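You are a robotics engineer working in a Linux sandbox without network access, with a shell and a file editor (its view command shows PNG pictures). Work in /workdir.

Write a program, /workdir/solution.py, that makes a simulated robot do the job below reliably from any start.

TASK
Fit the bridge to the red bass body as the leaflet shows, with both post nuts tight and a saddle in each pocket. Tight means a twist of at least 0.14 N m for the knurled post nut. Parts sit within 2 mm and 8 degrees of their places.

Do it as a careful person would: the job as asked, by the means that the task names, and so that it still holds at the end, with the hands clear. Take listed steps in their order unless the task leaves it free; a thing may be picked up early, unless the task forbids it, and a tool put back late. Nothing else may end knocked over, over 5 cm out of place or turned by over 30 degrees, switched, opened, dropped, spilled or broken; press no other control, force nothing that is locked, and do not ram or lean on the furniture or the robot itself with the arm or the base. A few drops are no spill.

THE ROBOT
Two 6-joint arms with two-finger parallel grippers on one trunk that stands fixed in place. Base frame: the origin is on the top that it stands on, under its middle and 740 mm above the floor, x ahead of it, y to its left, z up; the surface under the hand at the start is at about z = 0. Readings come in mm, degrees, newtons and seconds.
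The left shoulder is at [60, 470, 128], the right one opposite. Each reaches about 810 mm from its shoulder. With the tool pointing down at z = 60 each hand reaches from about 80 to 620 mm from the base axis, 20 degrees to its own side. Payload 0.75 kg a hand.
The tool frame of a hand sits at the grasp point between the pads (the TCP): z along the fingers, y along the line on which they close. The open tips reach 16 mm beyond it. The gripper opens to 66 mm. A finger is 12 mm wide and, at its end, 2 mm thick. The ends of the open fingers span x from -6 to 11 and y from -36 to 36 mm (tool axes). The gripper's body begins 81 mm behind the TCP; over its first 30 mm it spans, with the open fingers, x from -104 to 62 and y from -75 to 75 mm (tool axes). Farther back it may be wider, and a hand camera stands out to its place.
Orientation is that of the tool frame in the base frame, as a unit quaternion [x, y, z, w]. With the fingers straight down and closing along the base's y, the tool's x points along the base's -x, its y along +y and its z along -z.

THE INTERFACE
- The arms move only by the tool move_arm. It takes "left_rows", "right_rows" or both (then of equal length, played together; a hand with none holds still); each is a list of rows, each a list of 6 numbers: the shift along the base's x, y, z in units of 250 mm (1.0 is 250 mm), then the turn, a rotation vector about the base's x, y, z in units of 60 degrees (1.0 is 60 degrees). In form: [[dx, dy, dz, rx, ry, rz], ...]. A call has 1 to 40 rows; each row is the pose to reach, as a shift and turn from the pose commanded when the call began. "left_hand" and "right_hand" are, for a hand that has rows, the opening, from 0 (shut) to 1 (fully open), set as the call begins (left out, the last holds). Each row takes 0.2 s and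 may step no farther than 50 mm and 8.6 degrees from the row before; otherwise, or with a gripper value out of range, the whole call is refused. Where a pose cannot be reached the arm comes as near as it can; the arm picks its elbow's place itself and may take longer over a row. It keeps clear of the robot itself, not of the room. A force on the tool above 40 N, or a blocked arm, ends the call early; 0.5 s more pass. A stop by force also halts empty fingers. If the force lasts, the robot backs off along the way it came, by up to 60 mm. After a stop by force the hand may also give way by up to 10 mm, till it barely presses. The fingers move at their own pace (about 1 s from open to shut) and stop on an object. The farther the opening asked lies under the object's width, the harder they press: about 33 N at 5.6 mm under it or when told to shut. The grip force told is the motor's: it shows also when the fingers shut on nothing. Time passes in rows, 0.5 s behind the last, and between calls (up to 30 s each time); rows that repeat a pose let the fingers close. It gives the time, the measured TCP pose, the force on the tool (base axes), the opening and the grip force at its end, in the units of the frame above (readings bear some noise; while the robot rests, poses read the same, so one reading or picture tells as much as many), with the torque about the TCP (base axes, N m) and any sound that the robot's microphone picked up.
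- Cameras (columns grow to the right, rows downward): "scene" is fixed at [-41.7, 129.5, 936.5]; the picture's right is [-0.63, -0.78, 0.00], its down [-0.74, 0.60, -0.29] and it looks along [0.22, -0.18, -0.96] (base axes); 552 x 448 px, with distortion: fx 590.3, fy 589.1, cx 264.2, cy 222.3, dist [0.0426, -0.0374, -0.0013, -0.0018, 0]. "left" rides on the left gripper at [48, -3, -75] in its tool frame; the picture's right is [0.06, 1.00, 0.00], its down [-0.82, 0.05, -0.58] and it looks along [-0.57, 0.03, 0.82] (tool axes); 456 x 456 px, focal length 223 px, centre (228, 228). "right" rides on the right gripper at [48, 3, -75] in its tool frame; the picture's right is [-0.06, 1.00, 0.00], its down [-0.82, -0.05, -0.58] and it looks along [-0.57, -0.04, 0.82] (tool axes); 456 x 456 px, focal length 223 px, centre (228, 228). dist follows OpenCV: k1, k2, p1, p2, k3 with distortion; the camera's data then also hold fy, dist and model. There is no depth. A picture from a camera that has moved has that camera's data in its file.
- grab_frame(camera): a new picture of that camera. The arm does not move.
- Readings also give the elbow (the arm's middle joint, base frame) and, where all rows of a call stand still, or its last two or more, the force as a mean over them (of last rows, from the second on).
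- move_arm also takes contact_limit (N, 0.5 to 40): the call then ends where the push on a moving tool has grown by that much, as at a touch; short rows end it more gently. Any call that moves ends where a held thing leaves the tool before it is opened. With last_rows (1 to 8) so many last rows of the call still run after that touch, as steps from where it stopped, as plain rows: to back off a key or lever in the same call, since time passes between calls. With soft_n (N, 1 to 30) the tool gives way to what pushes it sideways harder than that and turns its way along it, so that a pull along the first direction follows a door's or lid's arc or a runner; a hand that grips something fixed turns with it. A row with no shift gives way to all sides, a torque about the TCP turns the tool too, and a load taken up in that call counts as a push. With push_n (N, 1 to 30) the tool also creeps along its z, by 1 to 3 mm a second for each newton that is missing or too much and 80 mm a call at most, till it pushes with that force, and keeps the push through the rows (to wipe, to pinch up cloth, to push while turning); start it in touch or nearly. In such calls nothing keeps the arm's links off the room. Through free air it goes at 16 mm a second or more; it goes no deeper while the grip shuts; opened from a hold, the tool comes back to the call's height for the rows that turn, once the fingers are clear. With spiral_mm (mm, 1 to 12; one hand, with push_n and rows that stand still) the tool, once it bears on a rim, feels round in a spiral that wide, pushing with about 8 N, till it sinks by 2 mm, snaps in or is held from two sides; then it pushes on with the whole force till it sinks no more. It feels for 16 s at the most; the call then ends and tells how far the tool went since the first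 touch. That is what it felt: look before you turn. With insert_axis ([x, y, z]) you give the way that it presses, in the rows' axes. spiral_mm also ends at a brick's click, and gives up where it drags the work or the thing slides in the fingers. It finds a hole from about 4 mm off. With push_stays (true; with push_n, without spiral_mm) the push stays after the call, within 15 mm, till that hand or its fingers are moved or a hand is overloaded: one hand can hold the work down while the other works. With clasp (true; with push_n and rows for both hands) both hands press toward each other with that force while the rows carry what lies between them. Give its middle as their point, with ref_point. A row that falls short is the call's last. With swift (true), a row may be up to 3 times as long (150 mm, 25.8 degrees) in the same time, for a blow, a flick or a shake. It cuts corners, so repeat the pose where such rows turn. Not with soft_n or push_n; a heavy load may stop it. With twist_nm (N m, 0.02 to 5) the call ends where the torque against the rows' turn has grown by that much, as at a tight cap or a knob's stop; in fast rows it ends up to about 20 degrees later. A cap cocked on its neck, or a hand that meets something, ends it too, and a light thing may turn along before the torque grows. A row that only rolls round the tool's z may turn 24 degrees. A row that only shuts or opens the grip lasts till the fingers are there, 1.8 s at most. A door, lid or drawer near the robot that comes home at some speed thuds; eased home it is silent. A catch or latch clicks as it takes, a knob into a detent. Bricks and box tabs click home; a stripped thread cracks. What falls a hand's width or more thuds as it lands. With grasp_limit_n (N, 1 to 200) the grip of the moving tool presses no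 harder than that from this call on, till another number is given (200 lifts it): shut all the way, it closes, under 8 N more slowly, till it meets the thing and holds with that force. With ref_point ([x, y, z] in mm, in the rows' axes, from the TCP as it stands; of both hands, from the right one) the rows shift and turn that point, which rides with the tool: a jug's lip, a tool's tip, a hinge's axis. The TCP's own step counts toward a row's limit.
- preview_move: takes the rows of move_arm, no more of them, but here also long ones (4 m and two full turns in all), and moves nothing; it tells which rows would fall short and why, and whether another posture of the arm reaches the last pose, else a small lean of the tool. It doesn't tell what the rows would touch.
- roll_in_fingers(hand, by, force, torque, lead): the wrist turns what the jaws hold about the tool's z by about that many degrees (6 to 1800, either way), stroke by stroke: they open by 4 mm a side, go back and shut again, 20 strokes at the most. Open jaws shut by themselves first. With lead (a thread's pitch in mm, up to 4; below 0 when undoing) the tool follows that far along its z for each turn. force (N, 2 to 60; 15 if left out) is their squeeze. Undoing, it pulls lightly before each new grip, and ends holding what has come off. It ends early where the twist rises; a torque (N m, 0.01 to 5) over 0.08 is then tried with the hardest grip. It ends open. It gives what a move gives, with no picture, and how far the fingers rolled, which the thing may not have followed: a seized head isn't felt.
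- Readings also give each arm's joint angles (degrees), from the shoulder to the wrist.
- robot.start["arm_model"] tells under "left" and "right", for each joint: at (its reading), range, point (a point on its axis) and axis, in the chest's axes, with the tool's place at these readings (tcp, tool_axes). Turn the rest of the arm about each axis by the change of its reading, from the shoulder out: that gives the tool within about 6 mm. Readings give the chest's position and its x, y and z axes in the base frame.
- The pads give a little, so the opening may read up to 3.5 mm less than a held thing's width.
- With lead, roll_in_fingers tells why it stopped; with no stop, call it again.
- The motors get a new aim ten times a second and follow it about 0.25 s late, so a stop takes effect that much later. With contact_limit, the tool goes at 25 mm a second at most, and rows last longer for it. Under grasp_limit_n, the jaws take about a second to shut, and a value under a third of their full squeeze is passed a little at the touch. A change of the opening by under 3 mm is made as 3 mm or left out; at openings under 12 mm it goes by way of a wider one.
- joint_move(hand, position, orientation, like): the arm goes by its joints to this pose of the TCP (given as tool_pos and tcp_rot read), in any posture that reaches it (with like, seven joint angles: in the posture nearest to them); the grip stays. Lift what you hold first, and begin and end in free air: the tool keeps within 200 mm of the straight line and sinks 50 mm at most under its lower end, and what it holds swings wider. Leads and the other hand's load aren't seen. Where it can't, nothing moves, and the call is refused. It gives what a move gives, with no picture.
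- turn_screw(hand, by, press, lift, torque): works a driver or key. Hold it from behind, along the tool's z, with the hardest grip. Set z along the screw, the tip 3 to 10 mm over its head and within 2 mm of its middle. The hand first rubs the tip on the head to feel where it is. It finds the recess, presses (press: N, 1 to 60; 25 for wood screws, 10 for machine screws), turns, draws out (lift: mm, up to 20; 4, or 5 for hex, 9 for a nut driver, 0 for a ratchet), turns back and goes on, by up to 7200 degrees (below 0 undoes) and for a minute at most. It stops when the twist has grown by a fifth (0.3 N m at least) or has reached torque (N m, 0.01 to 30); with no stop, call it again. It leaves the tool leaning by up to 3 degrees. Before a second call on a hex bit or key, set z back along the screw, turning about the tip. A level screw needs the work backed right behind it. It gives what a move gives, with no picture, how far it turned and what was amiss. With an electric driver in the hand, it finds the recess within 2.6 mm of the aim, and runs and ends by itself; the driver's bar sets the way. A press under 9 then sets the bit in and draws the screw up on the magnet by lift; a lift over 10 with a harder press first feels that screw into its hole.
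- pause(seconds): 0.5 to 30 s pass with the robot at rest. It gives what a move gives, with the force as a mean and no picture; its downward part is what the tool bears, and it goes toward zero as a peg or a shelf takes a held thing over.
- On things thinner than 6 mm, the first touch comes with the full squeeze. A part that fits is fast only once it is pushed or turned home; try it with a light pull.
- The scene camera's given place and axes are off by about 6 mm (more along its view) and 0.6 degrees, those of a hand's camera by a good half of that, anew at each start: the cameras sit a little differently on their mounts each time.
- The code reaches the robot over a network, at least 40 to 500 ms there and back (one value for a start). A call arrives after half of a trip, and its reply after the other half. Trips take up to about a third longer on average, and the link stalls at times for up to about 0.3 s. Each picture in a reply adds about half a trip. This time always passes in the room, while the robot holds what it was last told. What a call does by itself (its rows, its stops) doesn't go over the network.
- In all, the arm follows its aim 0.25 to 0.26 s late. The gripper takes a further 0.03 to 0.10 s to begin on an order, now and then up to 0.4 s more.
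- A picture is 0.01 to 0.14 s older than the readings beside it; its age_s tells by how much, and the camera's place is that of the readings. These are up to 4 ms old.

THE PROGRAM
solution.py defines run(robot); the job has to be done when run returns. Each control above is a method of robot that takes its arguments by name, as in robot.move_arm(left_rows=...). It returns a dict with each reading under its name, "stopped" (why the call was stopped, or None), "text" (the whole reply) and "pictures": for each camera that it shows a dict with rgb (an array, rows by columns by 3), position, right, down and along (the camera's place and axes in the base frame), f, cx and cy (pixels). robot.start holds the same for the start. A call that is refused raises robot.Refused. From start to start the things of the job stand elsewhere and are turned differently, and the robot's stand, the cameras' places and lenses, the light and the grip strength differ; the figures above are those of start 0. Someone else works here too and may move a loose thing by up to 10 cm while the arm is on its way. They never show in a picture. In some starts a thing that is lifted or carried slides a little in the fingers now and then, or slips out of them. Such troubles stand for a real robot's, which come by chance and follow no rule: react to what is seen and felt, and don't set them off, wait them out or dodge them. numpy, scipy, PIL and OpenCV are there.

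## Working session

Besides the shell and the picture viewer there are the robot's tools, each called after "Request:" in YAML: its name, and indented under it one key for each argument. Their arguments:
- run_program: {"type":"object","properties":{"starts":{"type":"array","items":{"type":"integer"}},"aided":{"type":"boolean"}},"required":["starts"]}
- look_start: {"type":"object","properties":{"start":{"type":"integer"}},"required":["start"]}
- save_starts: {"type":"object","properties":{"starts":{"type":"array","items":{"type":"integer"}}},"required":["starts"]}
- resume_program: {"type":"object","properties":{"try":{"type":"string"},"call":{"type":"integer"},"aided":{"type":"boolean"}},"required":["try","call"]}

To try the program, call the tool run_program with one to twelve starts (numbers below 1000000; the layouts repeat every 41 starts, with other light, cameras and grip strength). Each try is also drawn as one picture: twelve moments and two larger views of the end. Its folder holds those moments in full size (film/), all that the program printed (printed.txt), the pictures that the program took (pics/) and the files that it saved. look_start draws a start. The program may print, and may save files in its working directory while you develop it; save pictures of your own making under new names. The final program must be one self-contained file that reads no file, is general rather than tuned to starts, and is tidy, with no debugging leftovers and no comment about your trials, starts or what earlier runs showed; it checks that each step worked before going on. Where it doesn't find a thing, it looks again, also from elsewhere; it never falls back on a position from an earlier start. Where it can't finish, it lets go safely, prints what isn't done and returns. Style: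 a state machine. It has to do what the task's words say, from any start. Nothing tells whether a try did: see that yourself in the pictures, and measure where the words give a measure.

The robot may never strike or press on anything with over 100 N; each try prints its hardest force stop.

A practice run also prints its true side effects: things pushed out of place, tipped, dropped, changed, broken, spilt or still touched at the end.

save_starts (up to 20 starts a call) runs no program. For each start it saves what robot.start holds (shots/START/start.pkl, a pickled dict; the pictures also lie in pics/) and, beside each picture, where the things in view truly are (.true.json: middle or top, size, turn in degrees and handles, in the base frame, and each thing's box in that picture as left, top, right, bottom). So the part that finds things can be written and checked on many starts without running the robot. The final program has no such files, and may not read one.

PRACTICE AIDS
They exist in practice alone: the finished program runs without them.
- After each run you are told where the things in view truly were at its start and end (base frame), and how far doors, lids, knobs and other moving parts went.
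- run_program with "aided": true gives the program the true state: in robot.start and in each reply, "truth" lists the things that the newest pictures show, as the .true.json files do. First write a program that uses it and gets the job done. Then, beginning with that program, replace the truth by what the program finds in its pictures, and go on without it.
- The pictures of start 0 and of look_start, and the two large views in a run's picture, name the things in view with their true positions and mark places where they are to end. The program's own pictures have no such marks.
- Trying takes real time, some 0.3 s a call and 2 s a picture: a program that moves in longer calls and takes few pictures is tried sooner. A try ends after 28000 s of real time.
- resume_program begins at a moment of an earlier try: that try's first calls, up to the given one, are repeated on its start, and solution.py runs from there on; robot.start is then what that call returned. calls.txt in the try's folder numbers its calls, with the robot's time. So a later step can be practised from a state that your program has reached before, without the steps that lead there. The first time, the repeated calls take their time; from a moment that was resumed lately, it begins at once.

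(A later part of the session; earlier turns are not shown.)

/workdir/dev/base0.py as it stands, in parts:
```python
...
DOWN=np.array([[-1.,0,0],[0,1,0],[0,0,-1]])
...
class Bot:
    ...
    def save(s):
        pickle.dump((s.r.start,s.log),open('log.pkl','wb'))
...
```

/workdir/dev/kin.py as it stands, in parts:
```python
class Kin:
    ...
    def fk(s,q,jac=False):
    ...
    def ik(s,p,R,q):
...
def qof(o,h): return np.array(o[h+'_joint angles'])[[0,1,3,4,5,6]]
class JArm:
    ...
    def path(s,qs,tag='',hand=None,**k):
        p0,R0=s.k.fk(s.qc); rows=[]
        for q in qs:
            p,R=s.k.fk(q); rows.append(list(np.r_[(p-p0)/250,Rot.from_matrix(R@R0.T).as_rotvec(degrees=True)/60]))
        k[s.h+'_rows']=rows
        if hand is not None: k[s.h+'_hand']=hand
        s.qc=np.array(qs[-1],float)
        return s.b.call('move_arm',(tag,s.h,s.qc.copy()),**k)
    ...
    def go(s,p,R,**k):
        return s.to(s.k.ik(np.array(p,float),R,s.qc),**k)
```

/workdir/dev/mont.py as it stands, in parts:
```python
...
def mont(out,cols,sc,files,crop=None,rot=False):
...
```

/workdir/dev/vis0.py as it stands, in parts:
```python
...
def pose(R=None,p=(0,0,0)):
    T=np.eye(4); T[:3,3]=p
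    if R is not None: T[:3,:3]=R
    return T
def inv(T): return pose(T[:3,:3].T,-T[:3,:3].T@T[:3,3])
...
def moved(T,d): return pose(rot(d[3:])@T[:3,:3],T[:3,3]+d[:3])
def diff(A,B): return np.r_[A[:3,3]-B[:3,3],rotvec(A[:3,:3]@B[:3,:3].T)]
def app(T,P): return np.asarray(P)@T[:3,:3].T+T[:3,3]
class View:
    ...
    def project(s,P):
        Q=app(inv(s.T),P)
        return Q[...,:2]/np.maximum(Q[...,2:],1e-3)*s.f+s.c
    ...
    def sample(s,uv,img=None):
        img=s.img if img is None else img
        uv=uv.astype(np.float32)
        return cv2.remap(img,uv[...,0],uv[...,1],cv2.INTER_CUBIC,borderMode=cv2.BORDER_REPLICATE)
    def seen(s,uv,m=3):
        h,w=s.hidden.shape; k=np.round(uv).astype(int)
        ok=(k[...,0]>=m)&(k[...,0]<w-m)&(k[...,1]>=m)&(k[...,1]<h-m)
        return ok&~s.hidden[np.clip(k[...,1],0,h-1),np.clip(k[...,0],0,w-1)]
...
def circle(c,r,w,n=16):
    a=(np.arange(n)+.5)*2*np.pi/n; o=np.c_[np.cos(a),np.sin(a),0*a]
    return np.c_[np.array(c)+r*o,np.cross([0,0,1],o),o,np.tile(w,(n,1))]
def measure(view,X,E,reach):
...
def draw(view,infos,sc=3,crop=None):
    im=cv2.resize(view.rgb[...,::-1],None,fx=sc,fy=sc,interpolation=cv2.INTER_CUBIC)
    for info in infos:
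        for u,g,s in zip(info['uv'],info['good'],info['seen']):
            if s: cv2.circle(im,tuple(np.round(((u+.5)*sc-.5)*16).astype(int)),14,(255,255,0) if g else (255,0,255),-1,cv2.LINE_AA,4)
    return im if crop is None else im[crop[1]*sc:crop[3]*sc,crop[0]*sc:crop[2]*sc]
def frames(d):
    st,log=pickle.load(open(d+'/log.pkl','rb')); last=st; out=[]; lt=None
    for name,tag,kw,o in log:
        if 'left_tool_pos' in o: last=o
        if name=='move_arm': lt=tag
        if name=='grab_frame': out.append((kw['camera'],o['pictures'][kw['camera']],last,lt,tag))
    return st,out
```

View /workdir/tmp/a.png

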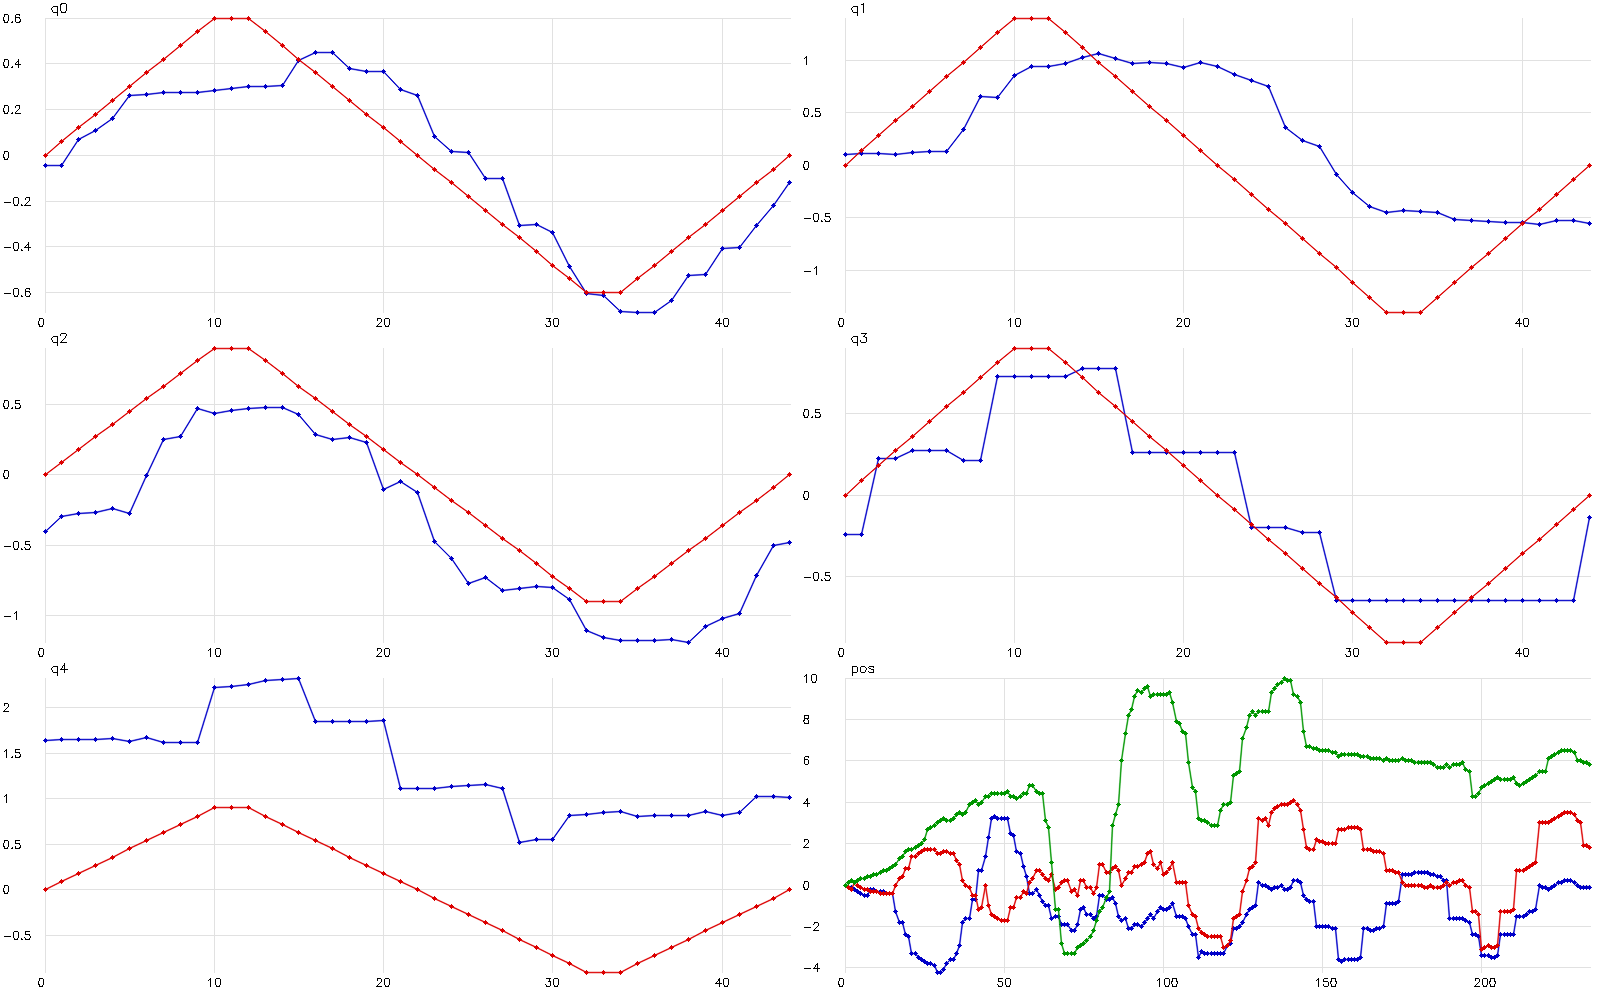

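```bash
cd /workdir; cat >> dev/vis0.py <<'E'
def line(a,b,out,w,step=2.,ends=.5):
    a=np.array(a,float);b=np.array(b,float); L=np.linalg.norm(b-a); n=max(1,int(round((L-2*ends)/step))); t=(b-a)/L
    s=ends+(np.arange(n)+.5)/n*(L-2*ends)
    return np.c_[a+s[:,None]*t,np.tile(np.r_[t,out,w],(n,1))]
def nominal_mount(st,h):
    v=View(st['pictures'][h]); M=inv(pose(Rot.from_quat(st[h+'_tcp_rot']).as_matrix(),st[h+'_tool_pos']))@v.T
    return M
def bundle(items,model,g0,gsig,rounds=4,verbose=True):
    """items: dict(view,X,sig,key,args); pose corrections shared by key; model(g,item,C)->edges"""
    g=np.array(g0,float); keys=sorted({it['key'] for it in items},key=str); x=np.zeros((len(keys),6))
    sig=np.array([[it['sig'] for it in items if it['key']==k][0] for k in keys],float)
    for reach in rounds if not isinstance(rounds,int) else (5,3,2,1.5,1.5,1.5):
        obs=[]
        for it in items:
            X=moved(it['X'],x[keys.index(it['key'])]); it['C']=inv(X)@it['view'].T; E=model(g,it); uv,n,d,st=measure(it['view'],X,E,reach); obs.append((uv+d[:,None]*n,n,np.clip((st-3)/9,0,1)))
            it['Xf']=X; it['info']=dict(uv=uv,good=(st>5)&(np.abs(d)<.6),seen=it['view'].seen(uv))
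        def res(z):
            g=z[:len(g0)]; x=z[len(g0):].reshape(-1,6)
            return np.concatenate([((go-it['view'].project(app(moved(it['X'],x[keys.index(it['key'])]),model(g,it)[:,:3])))*n).sum(1) for it,(go,n,w) in zip(items,obs)])
        z=np.r_[g,x.ravel()]; z0=np.r_[g0,0*x.ravel()]; W=np.diag(1/np.r_[gsig,sig.ravel()]**2); w0=np.concatenate([o[2] for o in obs])
        r=res(z); J=np.array([(res(z+1e-4*e)-r)/1e-4 for e in np.eye(len(z))]).T; z1=z.copy()
        for k in range(4):
            rr=r+J@(z-z1); w=w0/(1+(rr/max(.35,reach*.35/(1+k)))**2)**2/.25; H=J.T@(J*w[:,None])+W
            z=z-np.linalg.solve(H,J.T@(w*rr)+W@(z-z0))
        g=z[:len(g0)]; x=z[len(g0):].reshape(-1,6)
    if verbose: print('g',g,'\nsd',np.sqrt(np.diag(np.linalg.inv(H)))[:len(g)],'rms',np.sqrt((w*rr**2).sum()/w.sum()).round(3),'in',(np.abs(rr)<.6).mean().round(2))
    return g,dict(zip(keys,x))
def seg(a,b,out,w,n,lo=.08,hi=.92):
    a=np.array(a,float);b=np.array(b,float); s=np.linspace(lo,hi,n)
    return np.c_[a+s[:,None]*(b-a),np.tile(np.r_[(b-a)/np.linalg.norm(b-a),out,w],(n,1))]
E
cat > dev/g2.py <<'E'
for f in('base0','kin','vis0','mont'): exec(open(f'/workdir/dev/{f}.py').read().split("if __name__")[0])
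data=pickle.load(open('tmp/cal.pkl','rb'))
cam={0:[3.53,-.4,-5.5,-.15,.05,.12],2:[-3.35,-2.2,4,0,-.19,.1],4:[-.2,2.85,-1.5,-.04,-.33,-.06],23:[2.55,-1.23,-3.2,-.08,.15,.07]}
items=[]
for s in cam:
    d=data[(s,'right')]; Ms=[inv(f['tool'])@f['T'] for f in d]; M=moved(Ms[0],np.mean([diff(m,Ms[0]) for m in Ms],0)); print(M[:3].T.round(4).tolist())
    st,fr=frames(f'runs/007_start{s}')
    for h,pic,o,tag,t in fr:
        if t and t[1]>.25: items.append(dict(view=View(pic,moved(M,np.array(cam[s]))),X=np.eye(4),sig=[.1,.1,.7,.03,.03,.03],key=s,w=66*t[1],o=o))
def model(g,it):
    E=[]; D=-np.array([.5,.4,.1])
    for sg in(1,-1):
        h=it['w']/2; P=lambda x,dy,z:np.array([x,sg*(h+dy),z])
        A=P(g[0],g[1],g[2]);B=P(g[3],g[1],g[4]);C=P(g[5],g[6],-30);A2=P(g[7],g[8],g[2]);Dd=P(g[9],g[10],-20)
        E+=[seg(A,B,[0,-sg,0],D,8,.15,.85),seg(B,C,[0,-sg,0],D,24),seg(A2,Dd,[1,0,0],D,24)]
    return np.vstack(E)
g0=[8.3,0,15,-1,14,-9,0,8.3,2,10,18]
g,x=bundle(items,model,g0,[3]*4+[3,10,3,3,3,10,10],rounds=(12,8,5,3,2,1.5,1.5)); print(x)
mont('tmp/a.png',2,1,[draw(it['view'],[it['info']],2,(0,160,456,400)) for it in items[::6]+items[4::6]])
E
python3 dev/g2.py
```

```text
[[-0.0595, 0.9982, -0.0008], [-0.8167, -0.0491, -0.5749], [-0.574, -0.0336, 0.8182], [48.2746, 2.5701, -74.5526]]
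[[-0.0595, 0.9982, 0.0005], [-0.8167, -0.0484, -0.575], [-0.574, -0.0346, 0.8181], [48.2037, 2.5381, -74.5445]]
[[-0.0595, 0.9982, -0.0001], [-0.8167, -0.0487, -0.5751], [-0.5741, -0.0341, 0.8181], [48.0952, 2.5323, -74.4322]]
[[-0.0596, 0.9982, 0.0003], [-0.8164, -0.0486, -0.5754], [-0.5744, -0.0345, 0.8179], [47.7704, 2.6322, -74.4128]]
g [  8.29   0.02  15.94  -1.4   15.9  -17.94   4.64   8.54   1.72  15.77  17.44] 
sd [3.   0.03 0.39 0.1  0.38 0.19 0.07 0.13 0.33 0.12 0.3 ] rms 0.165 in 0.91
{0: array([ 0.25, -0.14, -0.34,  0.01, -0.  , -0.04]), 2: array([ 0.08, -0.45,  0.25, -0.03, -0.  ,  0.05]), 23: array([-0.28, -0.21,  0.19,  0.02, -0.  , -0.05]), 4: array([-0.04, -0.26,  0.1 ,  0.01,  0.01, -0.02])}
```

```bash
cd /workdir; cat > dev/g3.py <<'E'
for f in('base0','kin','vis0','mont'): exec(open(f'/workdir/dev/{f}.py').read().split("if __name__")[0])
st,fr=frames('runs/005_start4')
L=[View(pic) for h,pic,o,tag,t in fr if h=='left']
# hole / pocket corner picks give a first pose
def rect(view,X,z,w,h,s):
    gx,gy=np.meshgrid(np.arange(-w*s,w*s)/s,np.arange(-h*s,h*s)/s)
    im=view.sample(view.project(app(X,np.dstack([gx,-gy,0*gx+z]))),view.rgb[...,::-1].copy())
    return (255*(im/255.)**.7).astype(np.uint8)
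def model(g,it):
    E=[]; r=g[0]; Wb=np.array([.6,0,.4])
    for sg in(1,-1):
        E.append(seg([-52,14*sg,10],[52,14*sg,10],[0,sg,0],Wb,40,0,1)); E.append(seg([63*sg,-4,10],[63*sg,4,10],[sg,0,0],Wb,4))
        E.append(circle([g[1]*sg,0,10],g[2],-GREY,14))
        for s2 in(1,-1):
            c=circle([sg*(63-r),s2*(14-r),10],r,Wb,20); E.append(c[(c[:,6]*sg>0)&(c[:,7]*s2>0)])
    for i in range(4):
        c=np.array([(i-1.5)*g[3],-(i-1.5)*g[4],10])
        for sg in(1,-1):
            E.append(seg(c+[-g[5],sg*g[6],0],c+[g[5],sg*g[6],0],[0,sg,0],-GREY,6,.15,.85)); E.append(seg(c+[sg*g[5],-g[6],0],c+[sg*g[5],g[6],0],[sg,0,0],-GREY,6,.15,.85))
    return np.vstack(E)
g0=[9,50,3.3,19,2,7.4,6.4]
X0=pose(rot([0,0,-1]),[360,64,0]); items=[]
for i in range(4):
    v=L[i]; best=None
    v.hidden=cv2.dilate((v.img.max(2)<32).astype(np.uint8),np.ones((7,7)))>0; v.hidden[:178]=False
    for dx in np.arange(-12,13,4):
      for dy in np.arange(-12,13,4):
        X,info=fit(v,model(g0,None),X0,[15,15,8,3,3,4],(8,5,3,2,1.5),start=moved(X0,[dx,dy,0,0,0,0]))
        if best is None or info['good'].sum()>best[0]: best=(info['good'].sum(),X)
    print(best[0],diff(best[1],X0)); items.append(dict(view=v,X=best[1],sig=[5,5,5,3,3,3],key=i))
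g,x=bundle(items,model,g0,[3]*7,rounds=(3,2,1.5,1.5,1.5))
for it in items: print(diff(it['Xf'],X0))
mont('tmp/a.png',1,1,[rect(it['view'],it['Xf'],10,70,18,12) for it in items])
pickle.dump([it['Xf'] for it in items],open('tmp/barX.pkl','wb'))
E
python3 dev/g3.py
```

```text
212 [-18.35  -4.44   5.06  -1.85   7.41  -0.64]
168 [-8.27  0.32  6.15 -3.18  6.94  0.68]
144 [-8.8  -2.12  4.48 -6.31  6.84  1.62]
230 [-10.68  -2.21   1.57  -5.72   7.2    0.95]
g [ 9.32 49.79  3.18 18.89  1.97  7.39  6.3 ] 
sd [0.2  0.08 0.04 0.03 0.02 0.03 0.02] rms 0.128 in 0.97
[-18.46  -4.6    5.53  -2.94   7.54  -0.57]
[-8.42  0.17  6.62 -4.11  7.15  0.76]
[-8.76 -2.01  4.64 -6.22  6.94  1.59]
[-10.68  -2.21   1.84  -6.01   7.29   0.95]
```

View /workdir/tmp/a.png

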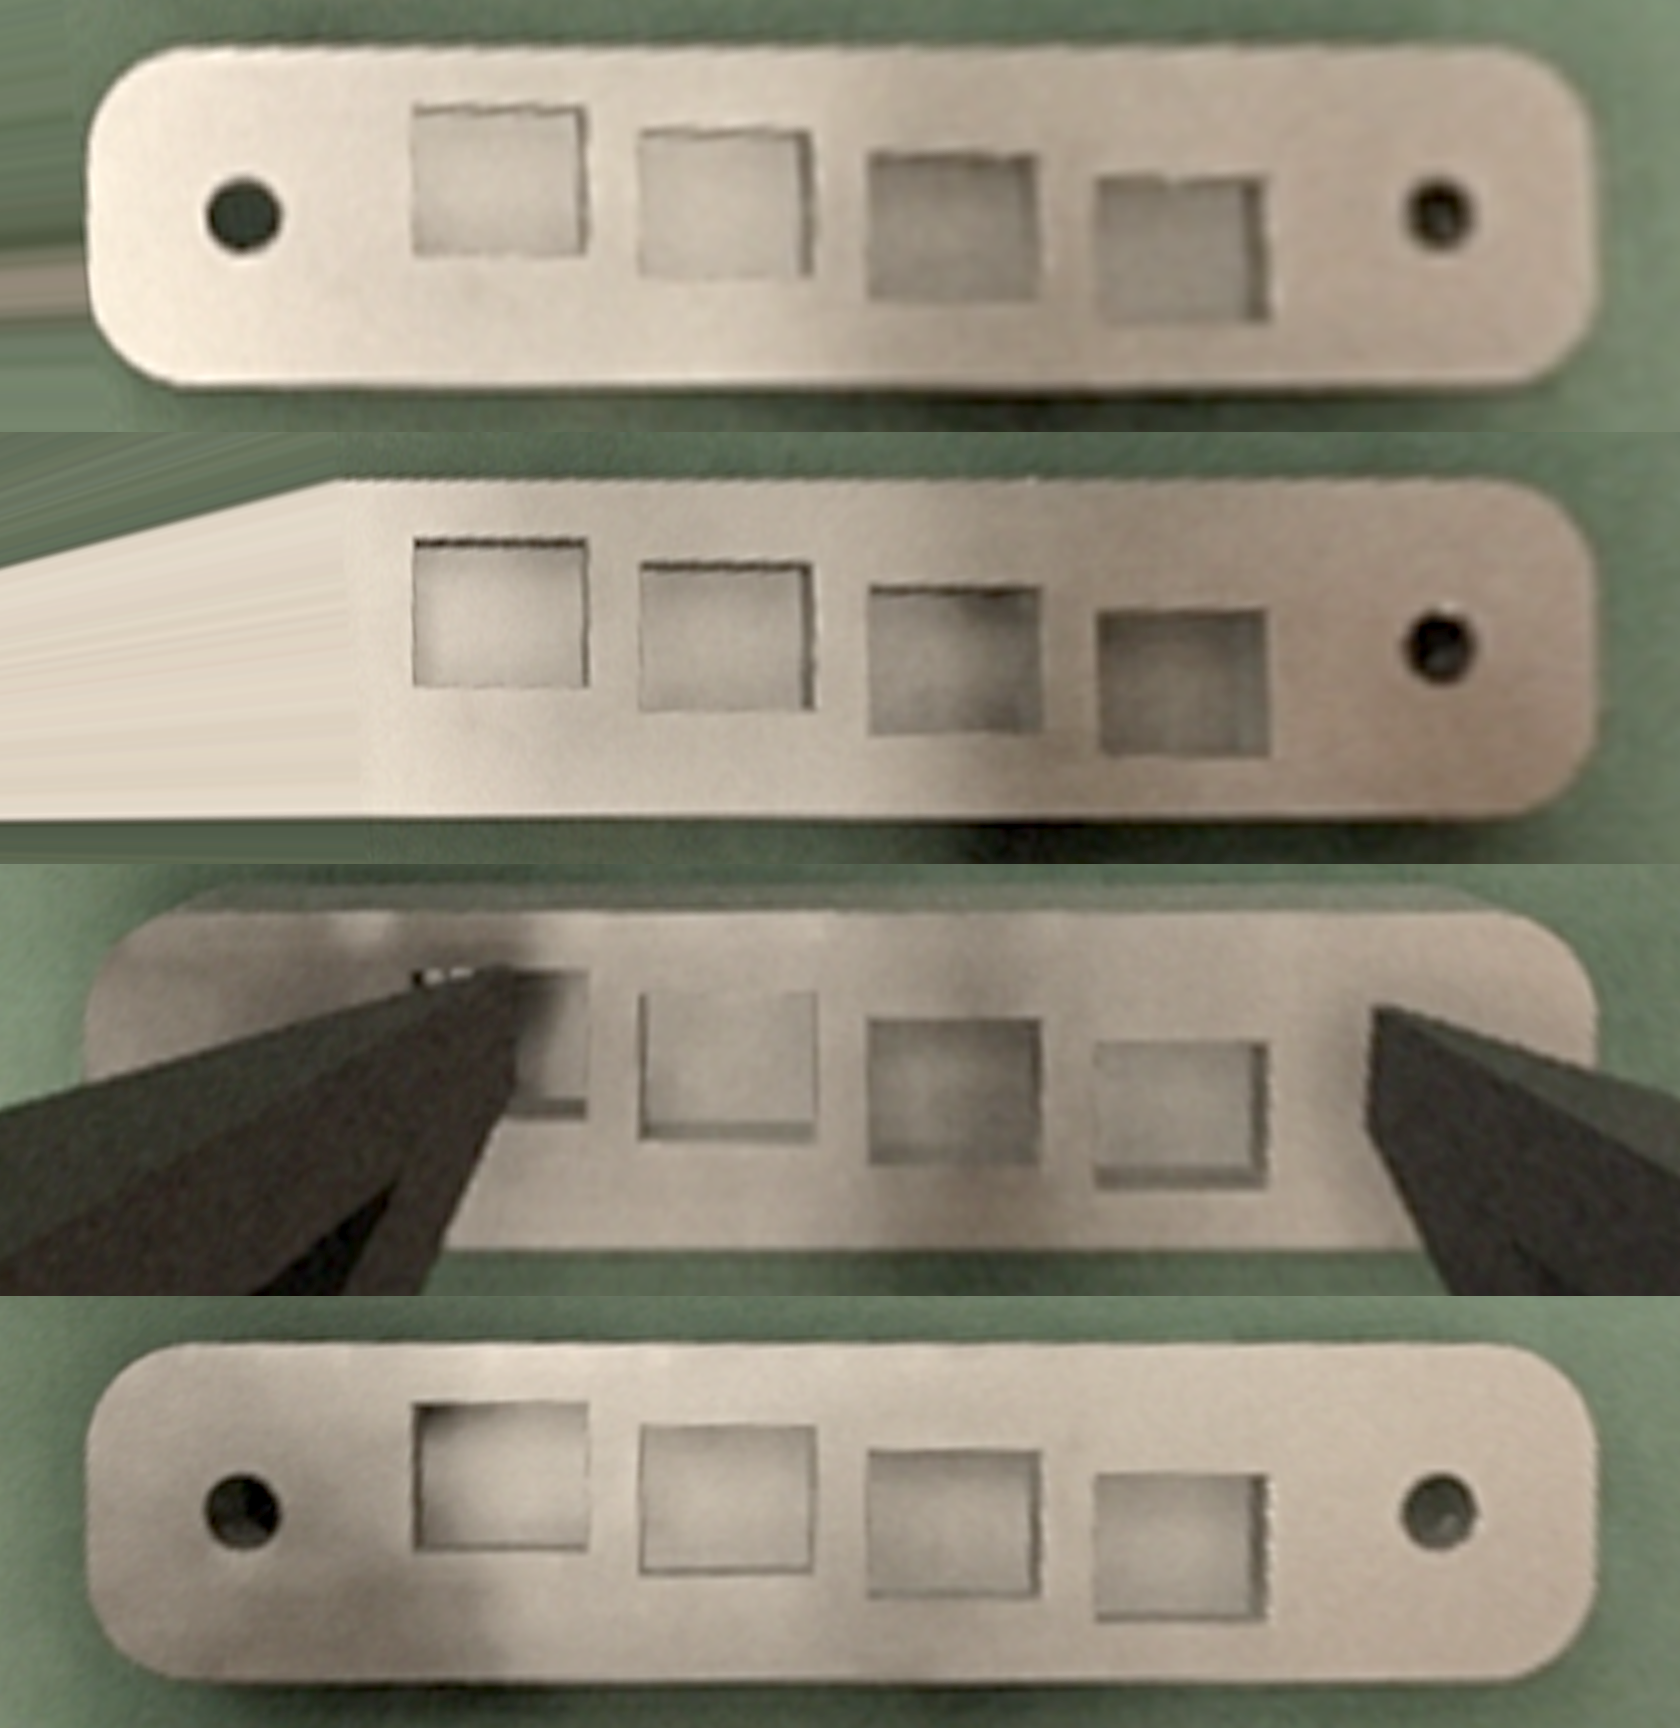

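```bash
cd /workdir; cat > dev/e5.py <<'E'
def run(robot):
    b=Bot(robot); rng=np.random.default_rng(0)
    try:
        a=JArm(b,'right')
        a.go([283,-100,120],DOWN,hold=2)
        d=np.array([.2,.8,.4,.4,.45,.4])
        for name in 'ABCDEF':
            for i in range(14):
                p=np.array([283,-100,120])+rng.uniform(-2,2,3); q=a.k.ik(p,DOWN,a.qc)
                up=a.k.ik(p+[0,0,14],DOWN,q)
                if name=='A': qs=[up]*3+[up+(q-up)*t for t in(.25,.5,.75,1)]+[q]
                if name=='B': qs=[q+2*d+.6]*3+[q]*2
                if name=='C': qs=[q+d*t for t in(2.4,-2.2,2,-1.8,1.6,-1.4,1.2,-1,.8,-.6,.4,-.2,0)]
                if name=='D': qs=[q+d*t for t in np.repeat((2,-1.7,1.4,-1.2,1,-.85,.7,-.5,.3,0),2)]
                if name=='E': qs=[q+d*t*(-1)**k for k,t in enumerate(np.linspace(2,0,30))]
                if name=='F': qs=[q+2*d+.6]*3+[q+(2*d+.6)*t for t in np.linspace(1,0,10)]+[q]
                a.path(qs,tag=name)
    finally:
        b.save()
E
cat dev/base0.py dev/kin.py dev/e5.py > solution.py
cat > dev/a9.py <<'E'
import sys
for f in('base0','kin','vis0','plot'): exec(open(f'/workdir/dev/{f}.py').read())
st,log=pickle.load(open(sys.argv[1]+'/log.pkl','rb')); k=Kin(st,'right'); D={};h='right'
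for name,tag,kw,o in log:
    Tt=pose(Rot.from_quat(o[h+'_tcp_rot']).as_matrix(),o[h+'_tool_pos'])
    q=(k.ik(Tt[:3,3],Tt[:3,:3],qof(o,h))+qof(o,h))/2
    D.setdefault(tag[0],[]).append(np.r_[q-tag[2],Tt[:3,3]-k.fk(tag[2])[0]])
for n,v in D.items(): print(n,'mean',np.mean(v[1:],0),'sd',np.std(v[1:],0)) if len(v)>2 else 0
E
```

```text
(no output)
```

Request:
run_program:
  starts: [4]
  aided: true

```text
start 4: the program ran to its end; ended at 317 s after 85 calls; force stops 0; side effects: none; picture: runs/009_start4/film.png
truly, at the start (base frame, mm): bridge bar middle [360.0, 64.0, 5.0], turned -91.0 degrees; brass saddle middle [386.0, 16.0, 8.0], turned 92.0 degrees; brass saddle middle [303.0, 107.0, 8.0], turned 45.0 degrees; brass saddle middle [121.0, 156.0, 8.0], turned 85.0 degrees; brass saddle middle [373.0, 160.0, 8.0], turned -76.0 degrees; knurled post nut middle [252.0, 131.0, 5.0], turned -58.0 degrees; knurled post nut middle [359.0, 114.0, 5.0], turned 101.0 degrees; wound coil middle [328.0, 260.0, 6.0], turned -93.0 degrees; wound coil middle [268.0, 260.0, 6.0], turned -88.0 degrees; bridge leaflet middle [545.0, -59.0, 133.0], turned -90.0 degrees; pole piece middle [201.0, 243.0, 19.0], turned 90.0 degrees; pole piece middle [201.0, 277.0, 19.0], turned 90.0 degrees; pole piece middle [201.0, 209.0, 19.0], turned 90.0 degrees; red bass body middle [283.0, -224.0, 32.0], turned -90.0 degrees; pole piece middle [201.0, 311.0, 19.0], turned 90.0 degrees; pole piece middle [165.0, 243.0, 19.0], turned 90.0 degrees
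truly, at the end (base frame, mm): bridge bar middle [360.0, 64.0, 5.0], turned -91.0 degrees; brass saddle middle [386.0, 16.0, 8.0], turned 92.0 degrees; brass saddle middle [303.0, 107.0, 8.0], turned 45.0 degrees; brass saddle middle [121.0, 156.0, 8.0], turned 85.0 degrees; brass saddle middle [373.0, 160.0, 8.0], turned -76.0 degrees; knurled post nut middle [252.0, 131.0, 5.0], turned -58.0 degrees; knurled post nut middle [359.0, 114.0, 5.0], turned 101.0 degrees; red bass body middle [283.0, -224.0, 32.0], turned -90.0 degrees; wound coil middle [328.0, 260.0, 6.0], turned -93.0 degrees; wound coil middle [268.0, 260.0, 6.0], turned -88.0 degrees; pole piece middle [201.0, 243.0, 19.0], turned 90.0 degrees; pole piece middle [201.0, 277.0, 19.0], turned 90.0 degrees; pole piece middle [201.0, 209.0, 19.0], turned 90.0 degrees; pole piece middle [201.0, 311.0, 19.0], turned 90.0 degrees; bridge leaflet middle [545.0, -59.0, 133.0], turned -90.0 degrees; pole piece middle [165.0, 243.0, 19.0], turned 90.0 degrees
```

```bash
cd /workdir; python3 dev/a9.py runs/009_start4
```

```text
A mean [ 0.14 -0.81  0.37 -0.21 -0.03  0.21 -1.12 -1.22  4.23] sd [0.11 0.18 0.16 0.04 0.12 0.11 0.66 0.63 1.42]
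B mean [ 0.09  0.16  1.09  0.    0.14  0.18 -3.66 -4.63 -6.69] sd [0.14 0.21 0.22 0.11 0.18 0.18 0.94 0.88 1.02]
C mean [ 0.1  -0.52  0.61 -0.17 -0.02  0.15 -1.59 -2.35  0.78] sd [0.11 0.18 0.13 0.08 0.14 0.14 0.87 0.7  1.19]
D mean [ 0.1  -0.63  0.67 -0.12  0.06  0.14 -2.1  -2.69  1.36] sd [0.08 0.16 0.16 0.09 0.1  0.13 0.53 0.93 1.47]
E mean [ 0.09 -0.51  0.61 -0.15  0.    0.17 -1.68 -2.38  0.76] sd [0.06 0.07 0.13 0.09 0.2  0.1  0.36 0.37 0.8 ]
F mean [ 0.22  0.29  0.87 -0.    0.15  0.29 -3.93 -3.27 -6.47] sd [0.09 0.08 0.11 0.1  0.14 0.13 0.4  0.72 0.48]
```

```bash
cd /workdir; cat > dev/a10.py <<'E'
for f in('base0','kin','vis0','plot'): exec(open(f'/workdir/dev/{f}.py').read())
from scipy.optimize import least_squares
def levers(k,q):
    R=np.eye(3); t=np.zeros(3); A=[];P=[]
    for a,p,d in zip(k.ax,k.pt,np.radians(q-k.q0)):
        A.append(R@a);P.append(R@p+t); Q=Rot.from_rotvec(a*d).as_matrix(); t=t+R@(p-Q@p); R=R@Q
    tcp=R@k.p0+t; L=lambda c,j:np.cross(c-P[j],[0,0,-1e-3])@A[j]
    return np.array([[L(P[2],1),L(P[4],1),L(tcp,1)],[0,L(P[4],2),L(tcp,2)],[0,0,L(tcp,3)],[0,0,L(tcp,4)]])
def sag(k,q,x):
    L=levers(k,q); return np.array([0,L[0]@x[:3],L[1,1:]@x[3:5],L[2,2]*x[5],L[3,2]*x[6],0])
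for s in (0,2,4,23):
  for h in('right','left'):
    st,log=pickle.load(open(f'runs/007_start{s}/log.pkl','rb')); k=Kin(st,h); rec=[]; prev=k.q0
    for name,tag,kw,o in log:
        if name=='move_arm' and tag[1]==h:
            Tt=pose(Rot.from_quat(o[h+'_tcp_rot']).as_matrix(),o[h+'_tool_pos']); q=k.ik(Tt[:3,3],Tt[:3,:3],qof(o,h))
            if np.abs(tag[2]-prev).max()>1: rec.append((tag[2],q,np.clip((tag[2]-prev)/2,-1,1)))
            prev=tag[2]
    def res(x):
        p0,R0=k.fk(k.q0); pa,Ra=k.fk(k.q0-sag(k,k.q0,x)+x[13:19]); r=[]
        for qc,q,sg in rec:
            p,R=k.fk(qc); qa=k.ik(p-p0+pa,R@R0.T@Ra,q)
            r.append(qa+sag(k,q,x)-x[7:13]*sg-q)
        return np.r_[np.concatenate(r),x[13:19]*.3,x[:7]*.01]
    r=least_squares(res,np.zeros(19),method='lm',diff_step=1e-3,max_nfev=100); print(s,h,r.x[:7],'fr',r.x[7:13],'init',r.x[13:],'sd',r.fun[:-13].reshape(-1,6).std(0))
E
timeout 500 python3 dev/a10.py
```

```text
0 right [ 3.95 -2.97  4.03  2.97 -1.71  1.25  3.4 ] fr [0.15 0.75 0.42 0.16 0.2  0.28] init [ 0.03  0.23  0.09 -0.06 -0.06  0.01] sd [0.1  0.15 0.23 0.14 0.19 0.16]
0 left [ 1.71  0.4   1.28 -2.18  1.15  0.82 13.38] fr [0.21 0.83 0.42 0.15 0.02 0.32] init [ 0.19  0.01  0.03  0.02 -0.58  0.12] sd [0.23 0.23 0.45 0.18 0.28 0.25]
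2 right [ 1.74 -0.08  1.6   3.56 -1.87  4.66  2.91] fr [0.18 0.63 0.43 0.14 0.08 0.2 ] init [-0.04  0.17  0.    0.04  0.04 -0.07] sd [0.11 0.14 0.23 0.12 0.19 0.2 ]
2 left [ 2.46 -1.99  3.18  0.38  0.66  0.64  1.2 ] fr [0.08 0.87 0.49 0.24 0.15 0.29] init [-0.07  0.05 -0.05 -0.03  0.12 -0.17] sd [0.13 0.19 0.33 0.15 0.13 0.18]
4 right [ 1.82 -0.13  1.77  2.26 -0.91  4.42  2.82] fr [0.12 0.7  0.34 0.1  0.12 0.26] init [-0.05  0.09  0.37  0.02 -0.24 -0.05] sd [0.11 0.16 0.22 0.14 0.18 0.2 ]
4 left [ 4.04 -1.7   2.38  3.4  -1.2   3.17  0.92] fr [0.12 0.9  0.28 0.16 0.19 0.33] init [ 0.15 -0.1  -0.16 -0.36  0.27  0.16] sd [0.12 0.14 0.3  0.18 0.23 0.16]
23 right [ 3.17 -0.96  1.99  3.28 -1.48  3.69  4.52] fr [0.11 0.75 0.4  0.12 0.12 0.18] init [ 0.    0.2   0.3   0.02 -0.2  -0.01] sd [0.12 0.17 0.27 0.11 0.2  0.18]
23 left [ 4.66  1.63 -1.19 -1.64  2.22  2.1   3.58] fr [0.09 0.91 0.36 0.1  0.06 0.14] init [-0.03  0.04 -0.08  0.12 -0.12 -0.01] sd [0.09 0.19 0.37 0.18 0.29 0.15]
```

```bash
cd /workdir; ls; ls dev runs; wc -l dev/*.py; cat dev/base0.py dev/kin.py
```

```text
dev
pics
runs
shots
solution.py
start0
tmp
dev:
a10.py
a2.py
a3.py
a4.py
a5.py
a6.py
a7.py
a8.py
a9.py
base0.py
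e1.py
e2.py
e3.py
e4.py
e5.py
g1.py
g2.py
g3.py
kin.py
mont.py
plot.py
vis0.py

runs:
003_start4
004_start4
005_start4
006_start4
007_start0
007_start2
007_start23
007_start4
008_start4
009_start4
   25 dev/a10.py
   14 dev/a2.py
   13 dev/a3.py
   11 dev/a4.py
   32 dev/a5.py
   25 dev/a6.py
   11 dev/a7.py
   13 dev/a8.py
    8 dev/a9.py
   39 dev/base0.py
   24 dev/e1.py
   16 dev/e2.py
   31 dev/e3.py
   18 dev/e4.py
   19 dev/e5.py
   29 dev/g1.py
   19 dev/g2.py
   34 dev/g3.py
   46 dev/kin.py
   20 dev/mont.py
   17 dev/plot.py
  158 dev/vis0.py
  622 total
import numpy as np, pickle, time, os
from scipy.spatial.transform import Rotation as Rot
DOWN=np.array([[-1.,0,0],[0,1,0],[0,0,-1]])
def rz(d): return Rot.from_euler('z',d,degrees=True).as_matrix()
def ry(d): return Rot.from_euler('y',d,degrees=True).as_matrix()
def rx(d): return Rot.from_euler('x',d,degrees=True).as_matrix()
class Bot:
    def __init__(s,robot):
        s.r=robot; s.last=robot.start; s.log=[]
    def pose(s,h):
        return np.array(s.last[h+'_tool_pos'],float), Rot.from_quat(s.last[h+'_tcp_rot']).as_matrix()
    def call(s,name,tag='',**k):
        t=time.time()
        o=getattr(s.r,name)(**k)
        s.log.append((name,tag,k,o))
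        if 'left_tool_pos' in o: s.last=o
        return o
    def go(s,h,p,R=None,hand=None,step=30,hold=0,tag='',**k):
        p0,R0=s.pose(h)
        R=R0 if R is None else R
        return s.rel(h,np.array(p)-p0,Rot.from_matrix(R@R0.T).as_rotvec(degrees=True),hand,step,hold,tag,**k)
    def rel(s,h,d,w=(0,0,0),hand=None,step=30,hold=0,tag='',**k):
        d=np.array(d,float); w=np.array(w,float)
        n=int(max(1,np.ceil(np.linalg.norm(d)/step),np.ceil(np.linalg.norm(w)/8)))
        rows=[list(np.r_[d/250,w/60]*min(1,(i+1)/n)) for i in range(n+hold)]
        k[h+'_rows']=rows
        if hand is not None: k[h+'_hand']=hand
        o=s.call('move_arm',tag,**k)
        return o
    def show(s,h,tag=''):
        p,R=s.pose(h); o=s.last
        print(tag,h,'t',o['clock'],'p',p,'rv',np.round(Rot.from_matrix(R@DOWN.T).as_rotvec(degrees=True),2),'F',o[h+'_wrist_force'],'T',o[h+'_wrist_torque'],'w',o[h+'_width'],o[h+'_gripper_force'],o['stopped'],list(o.get('pictures',{})))
    def save(s):
        pickle.dump((s.r.start,s.log),open('log.pkl','wb'))
    def snap(s,h,tag=''):
        s.call('pause',seconds=0.5)
        o=s.call('grab_frame',tag,camera=h)
        s.show(h if h!='scene' else 'right',tag)
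        return o['pictures'][h]
class Kin:
    def __init__(s,start,h):
        m=start['arm_model'][h]; k=[0,1,3,4,5,6]
        C=np.array(start['chest axes'],float).T; c=np.array(start['chest position'],float)
        s.q0=np.array(m['at'])[k]; s.lim=np.array(m['range'])[k]
        s.pt=np.array(m['point'])[k]+np.array([0,0,128.]); s.ax=np.array(m['axis'])[k]
        s.ax/=np.linalg.norm(s.ax,axis=1)[:,None]
        s.p0=np.array(m['tcp'])+np.array([0,0,128.])
        u,_,v=np.linalg.svd(np.array(m['tool_axes']).T); s.R0=u@v
    def fk(s,q,jac=False):
        R=np.eye(3); t=np.zeros(3); A=[];P=[]
        for a,p,d in zip(s.ax,s.pt,np.radians(q-s.q0)):
            A.append(R@a);P.append(R@p+t)
            Q=Rot.from_rotvec(a*d).as_matrix()
            t=t+R@(p-Q@p); R=R@Q
        p=R@s.p0+t; R=R@s.R0
        if not jac: return p,R
        A=np.array(A);P=np.array(P)
        return p,R,np.vstack([np.cross(A,p-P).T*np.pi/180,A.T])
    def ik(s,p,R,q):
        q=np.array(q,float)
        for i in range(60):
            p1,R1,J=s.fk(q,True)
            e=np.r_[p-p1,Rot.from_matrix(R@R1.T).as_rotvec(degrees=True)]
            if np.abs(e).max()<1e-4: break
            d=np.linalg.solve(J.T@J+1e-4*np.eye(6),J.T@e)
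            q+=d*min(1,15/np.abs(d).max())
        return q
def qof(o,h): return np.array(o[h+'_joint angles'])[[0,1,3,4,5,6]]
class JArm:
    def __init__(s,b,h):
        s.b=b;s.h=h;s.k=Kin(b.r.start,h); s.qc=s.k.q0.copy()
    def path(s,qs,tag='',hand=None,**k):
        p0,R0=s.k.fk(s.qc); rows=[]
        for q in qs:
            p,R=s.k.fk(q); rows.append(list(np.r_[(p-p0)/250,Rot.from_matrix(R@R0.T).as_rotvec(degrees=True)/60]))
        k[s.h+'_rows']=rows
        if hand is not None: k[s.h+'_hand']=hand
        s.qc=np.array(qs[-1],float)
        return s.b.call('move_arm',(tag,s.h,s.qc.copy()),**k)
    def to(s,q,hold=0,tag='',**k):
        p0,R0=s.k.fk(s.qc); p,R=s.k.fk(q)
        n=int(max(1,np.ceil(np.linalg.norm(p-p0)/25),np.ceil(np.abs(q-s.qc).max()/5),np.ceil(np.degrees(Rot.from_matrix(R@R0.T).magnitude())/6)))
        return s.path([s.qc+(q-s.qc)*min(1,(i+1)/n) for i in range(n+hold)],tag,**k)
    def go(s,p,R,**k):
        return s.to(s.k.ik(np.array(p,float),R,s.qc),**k)
```

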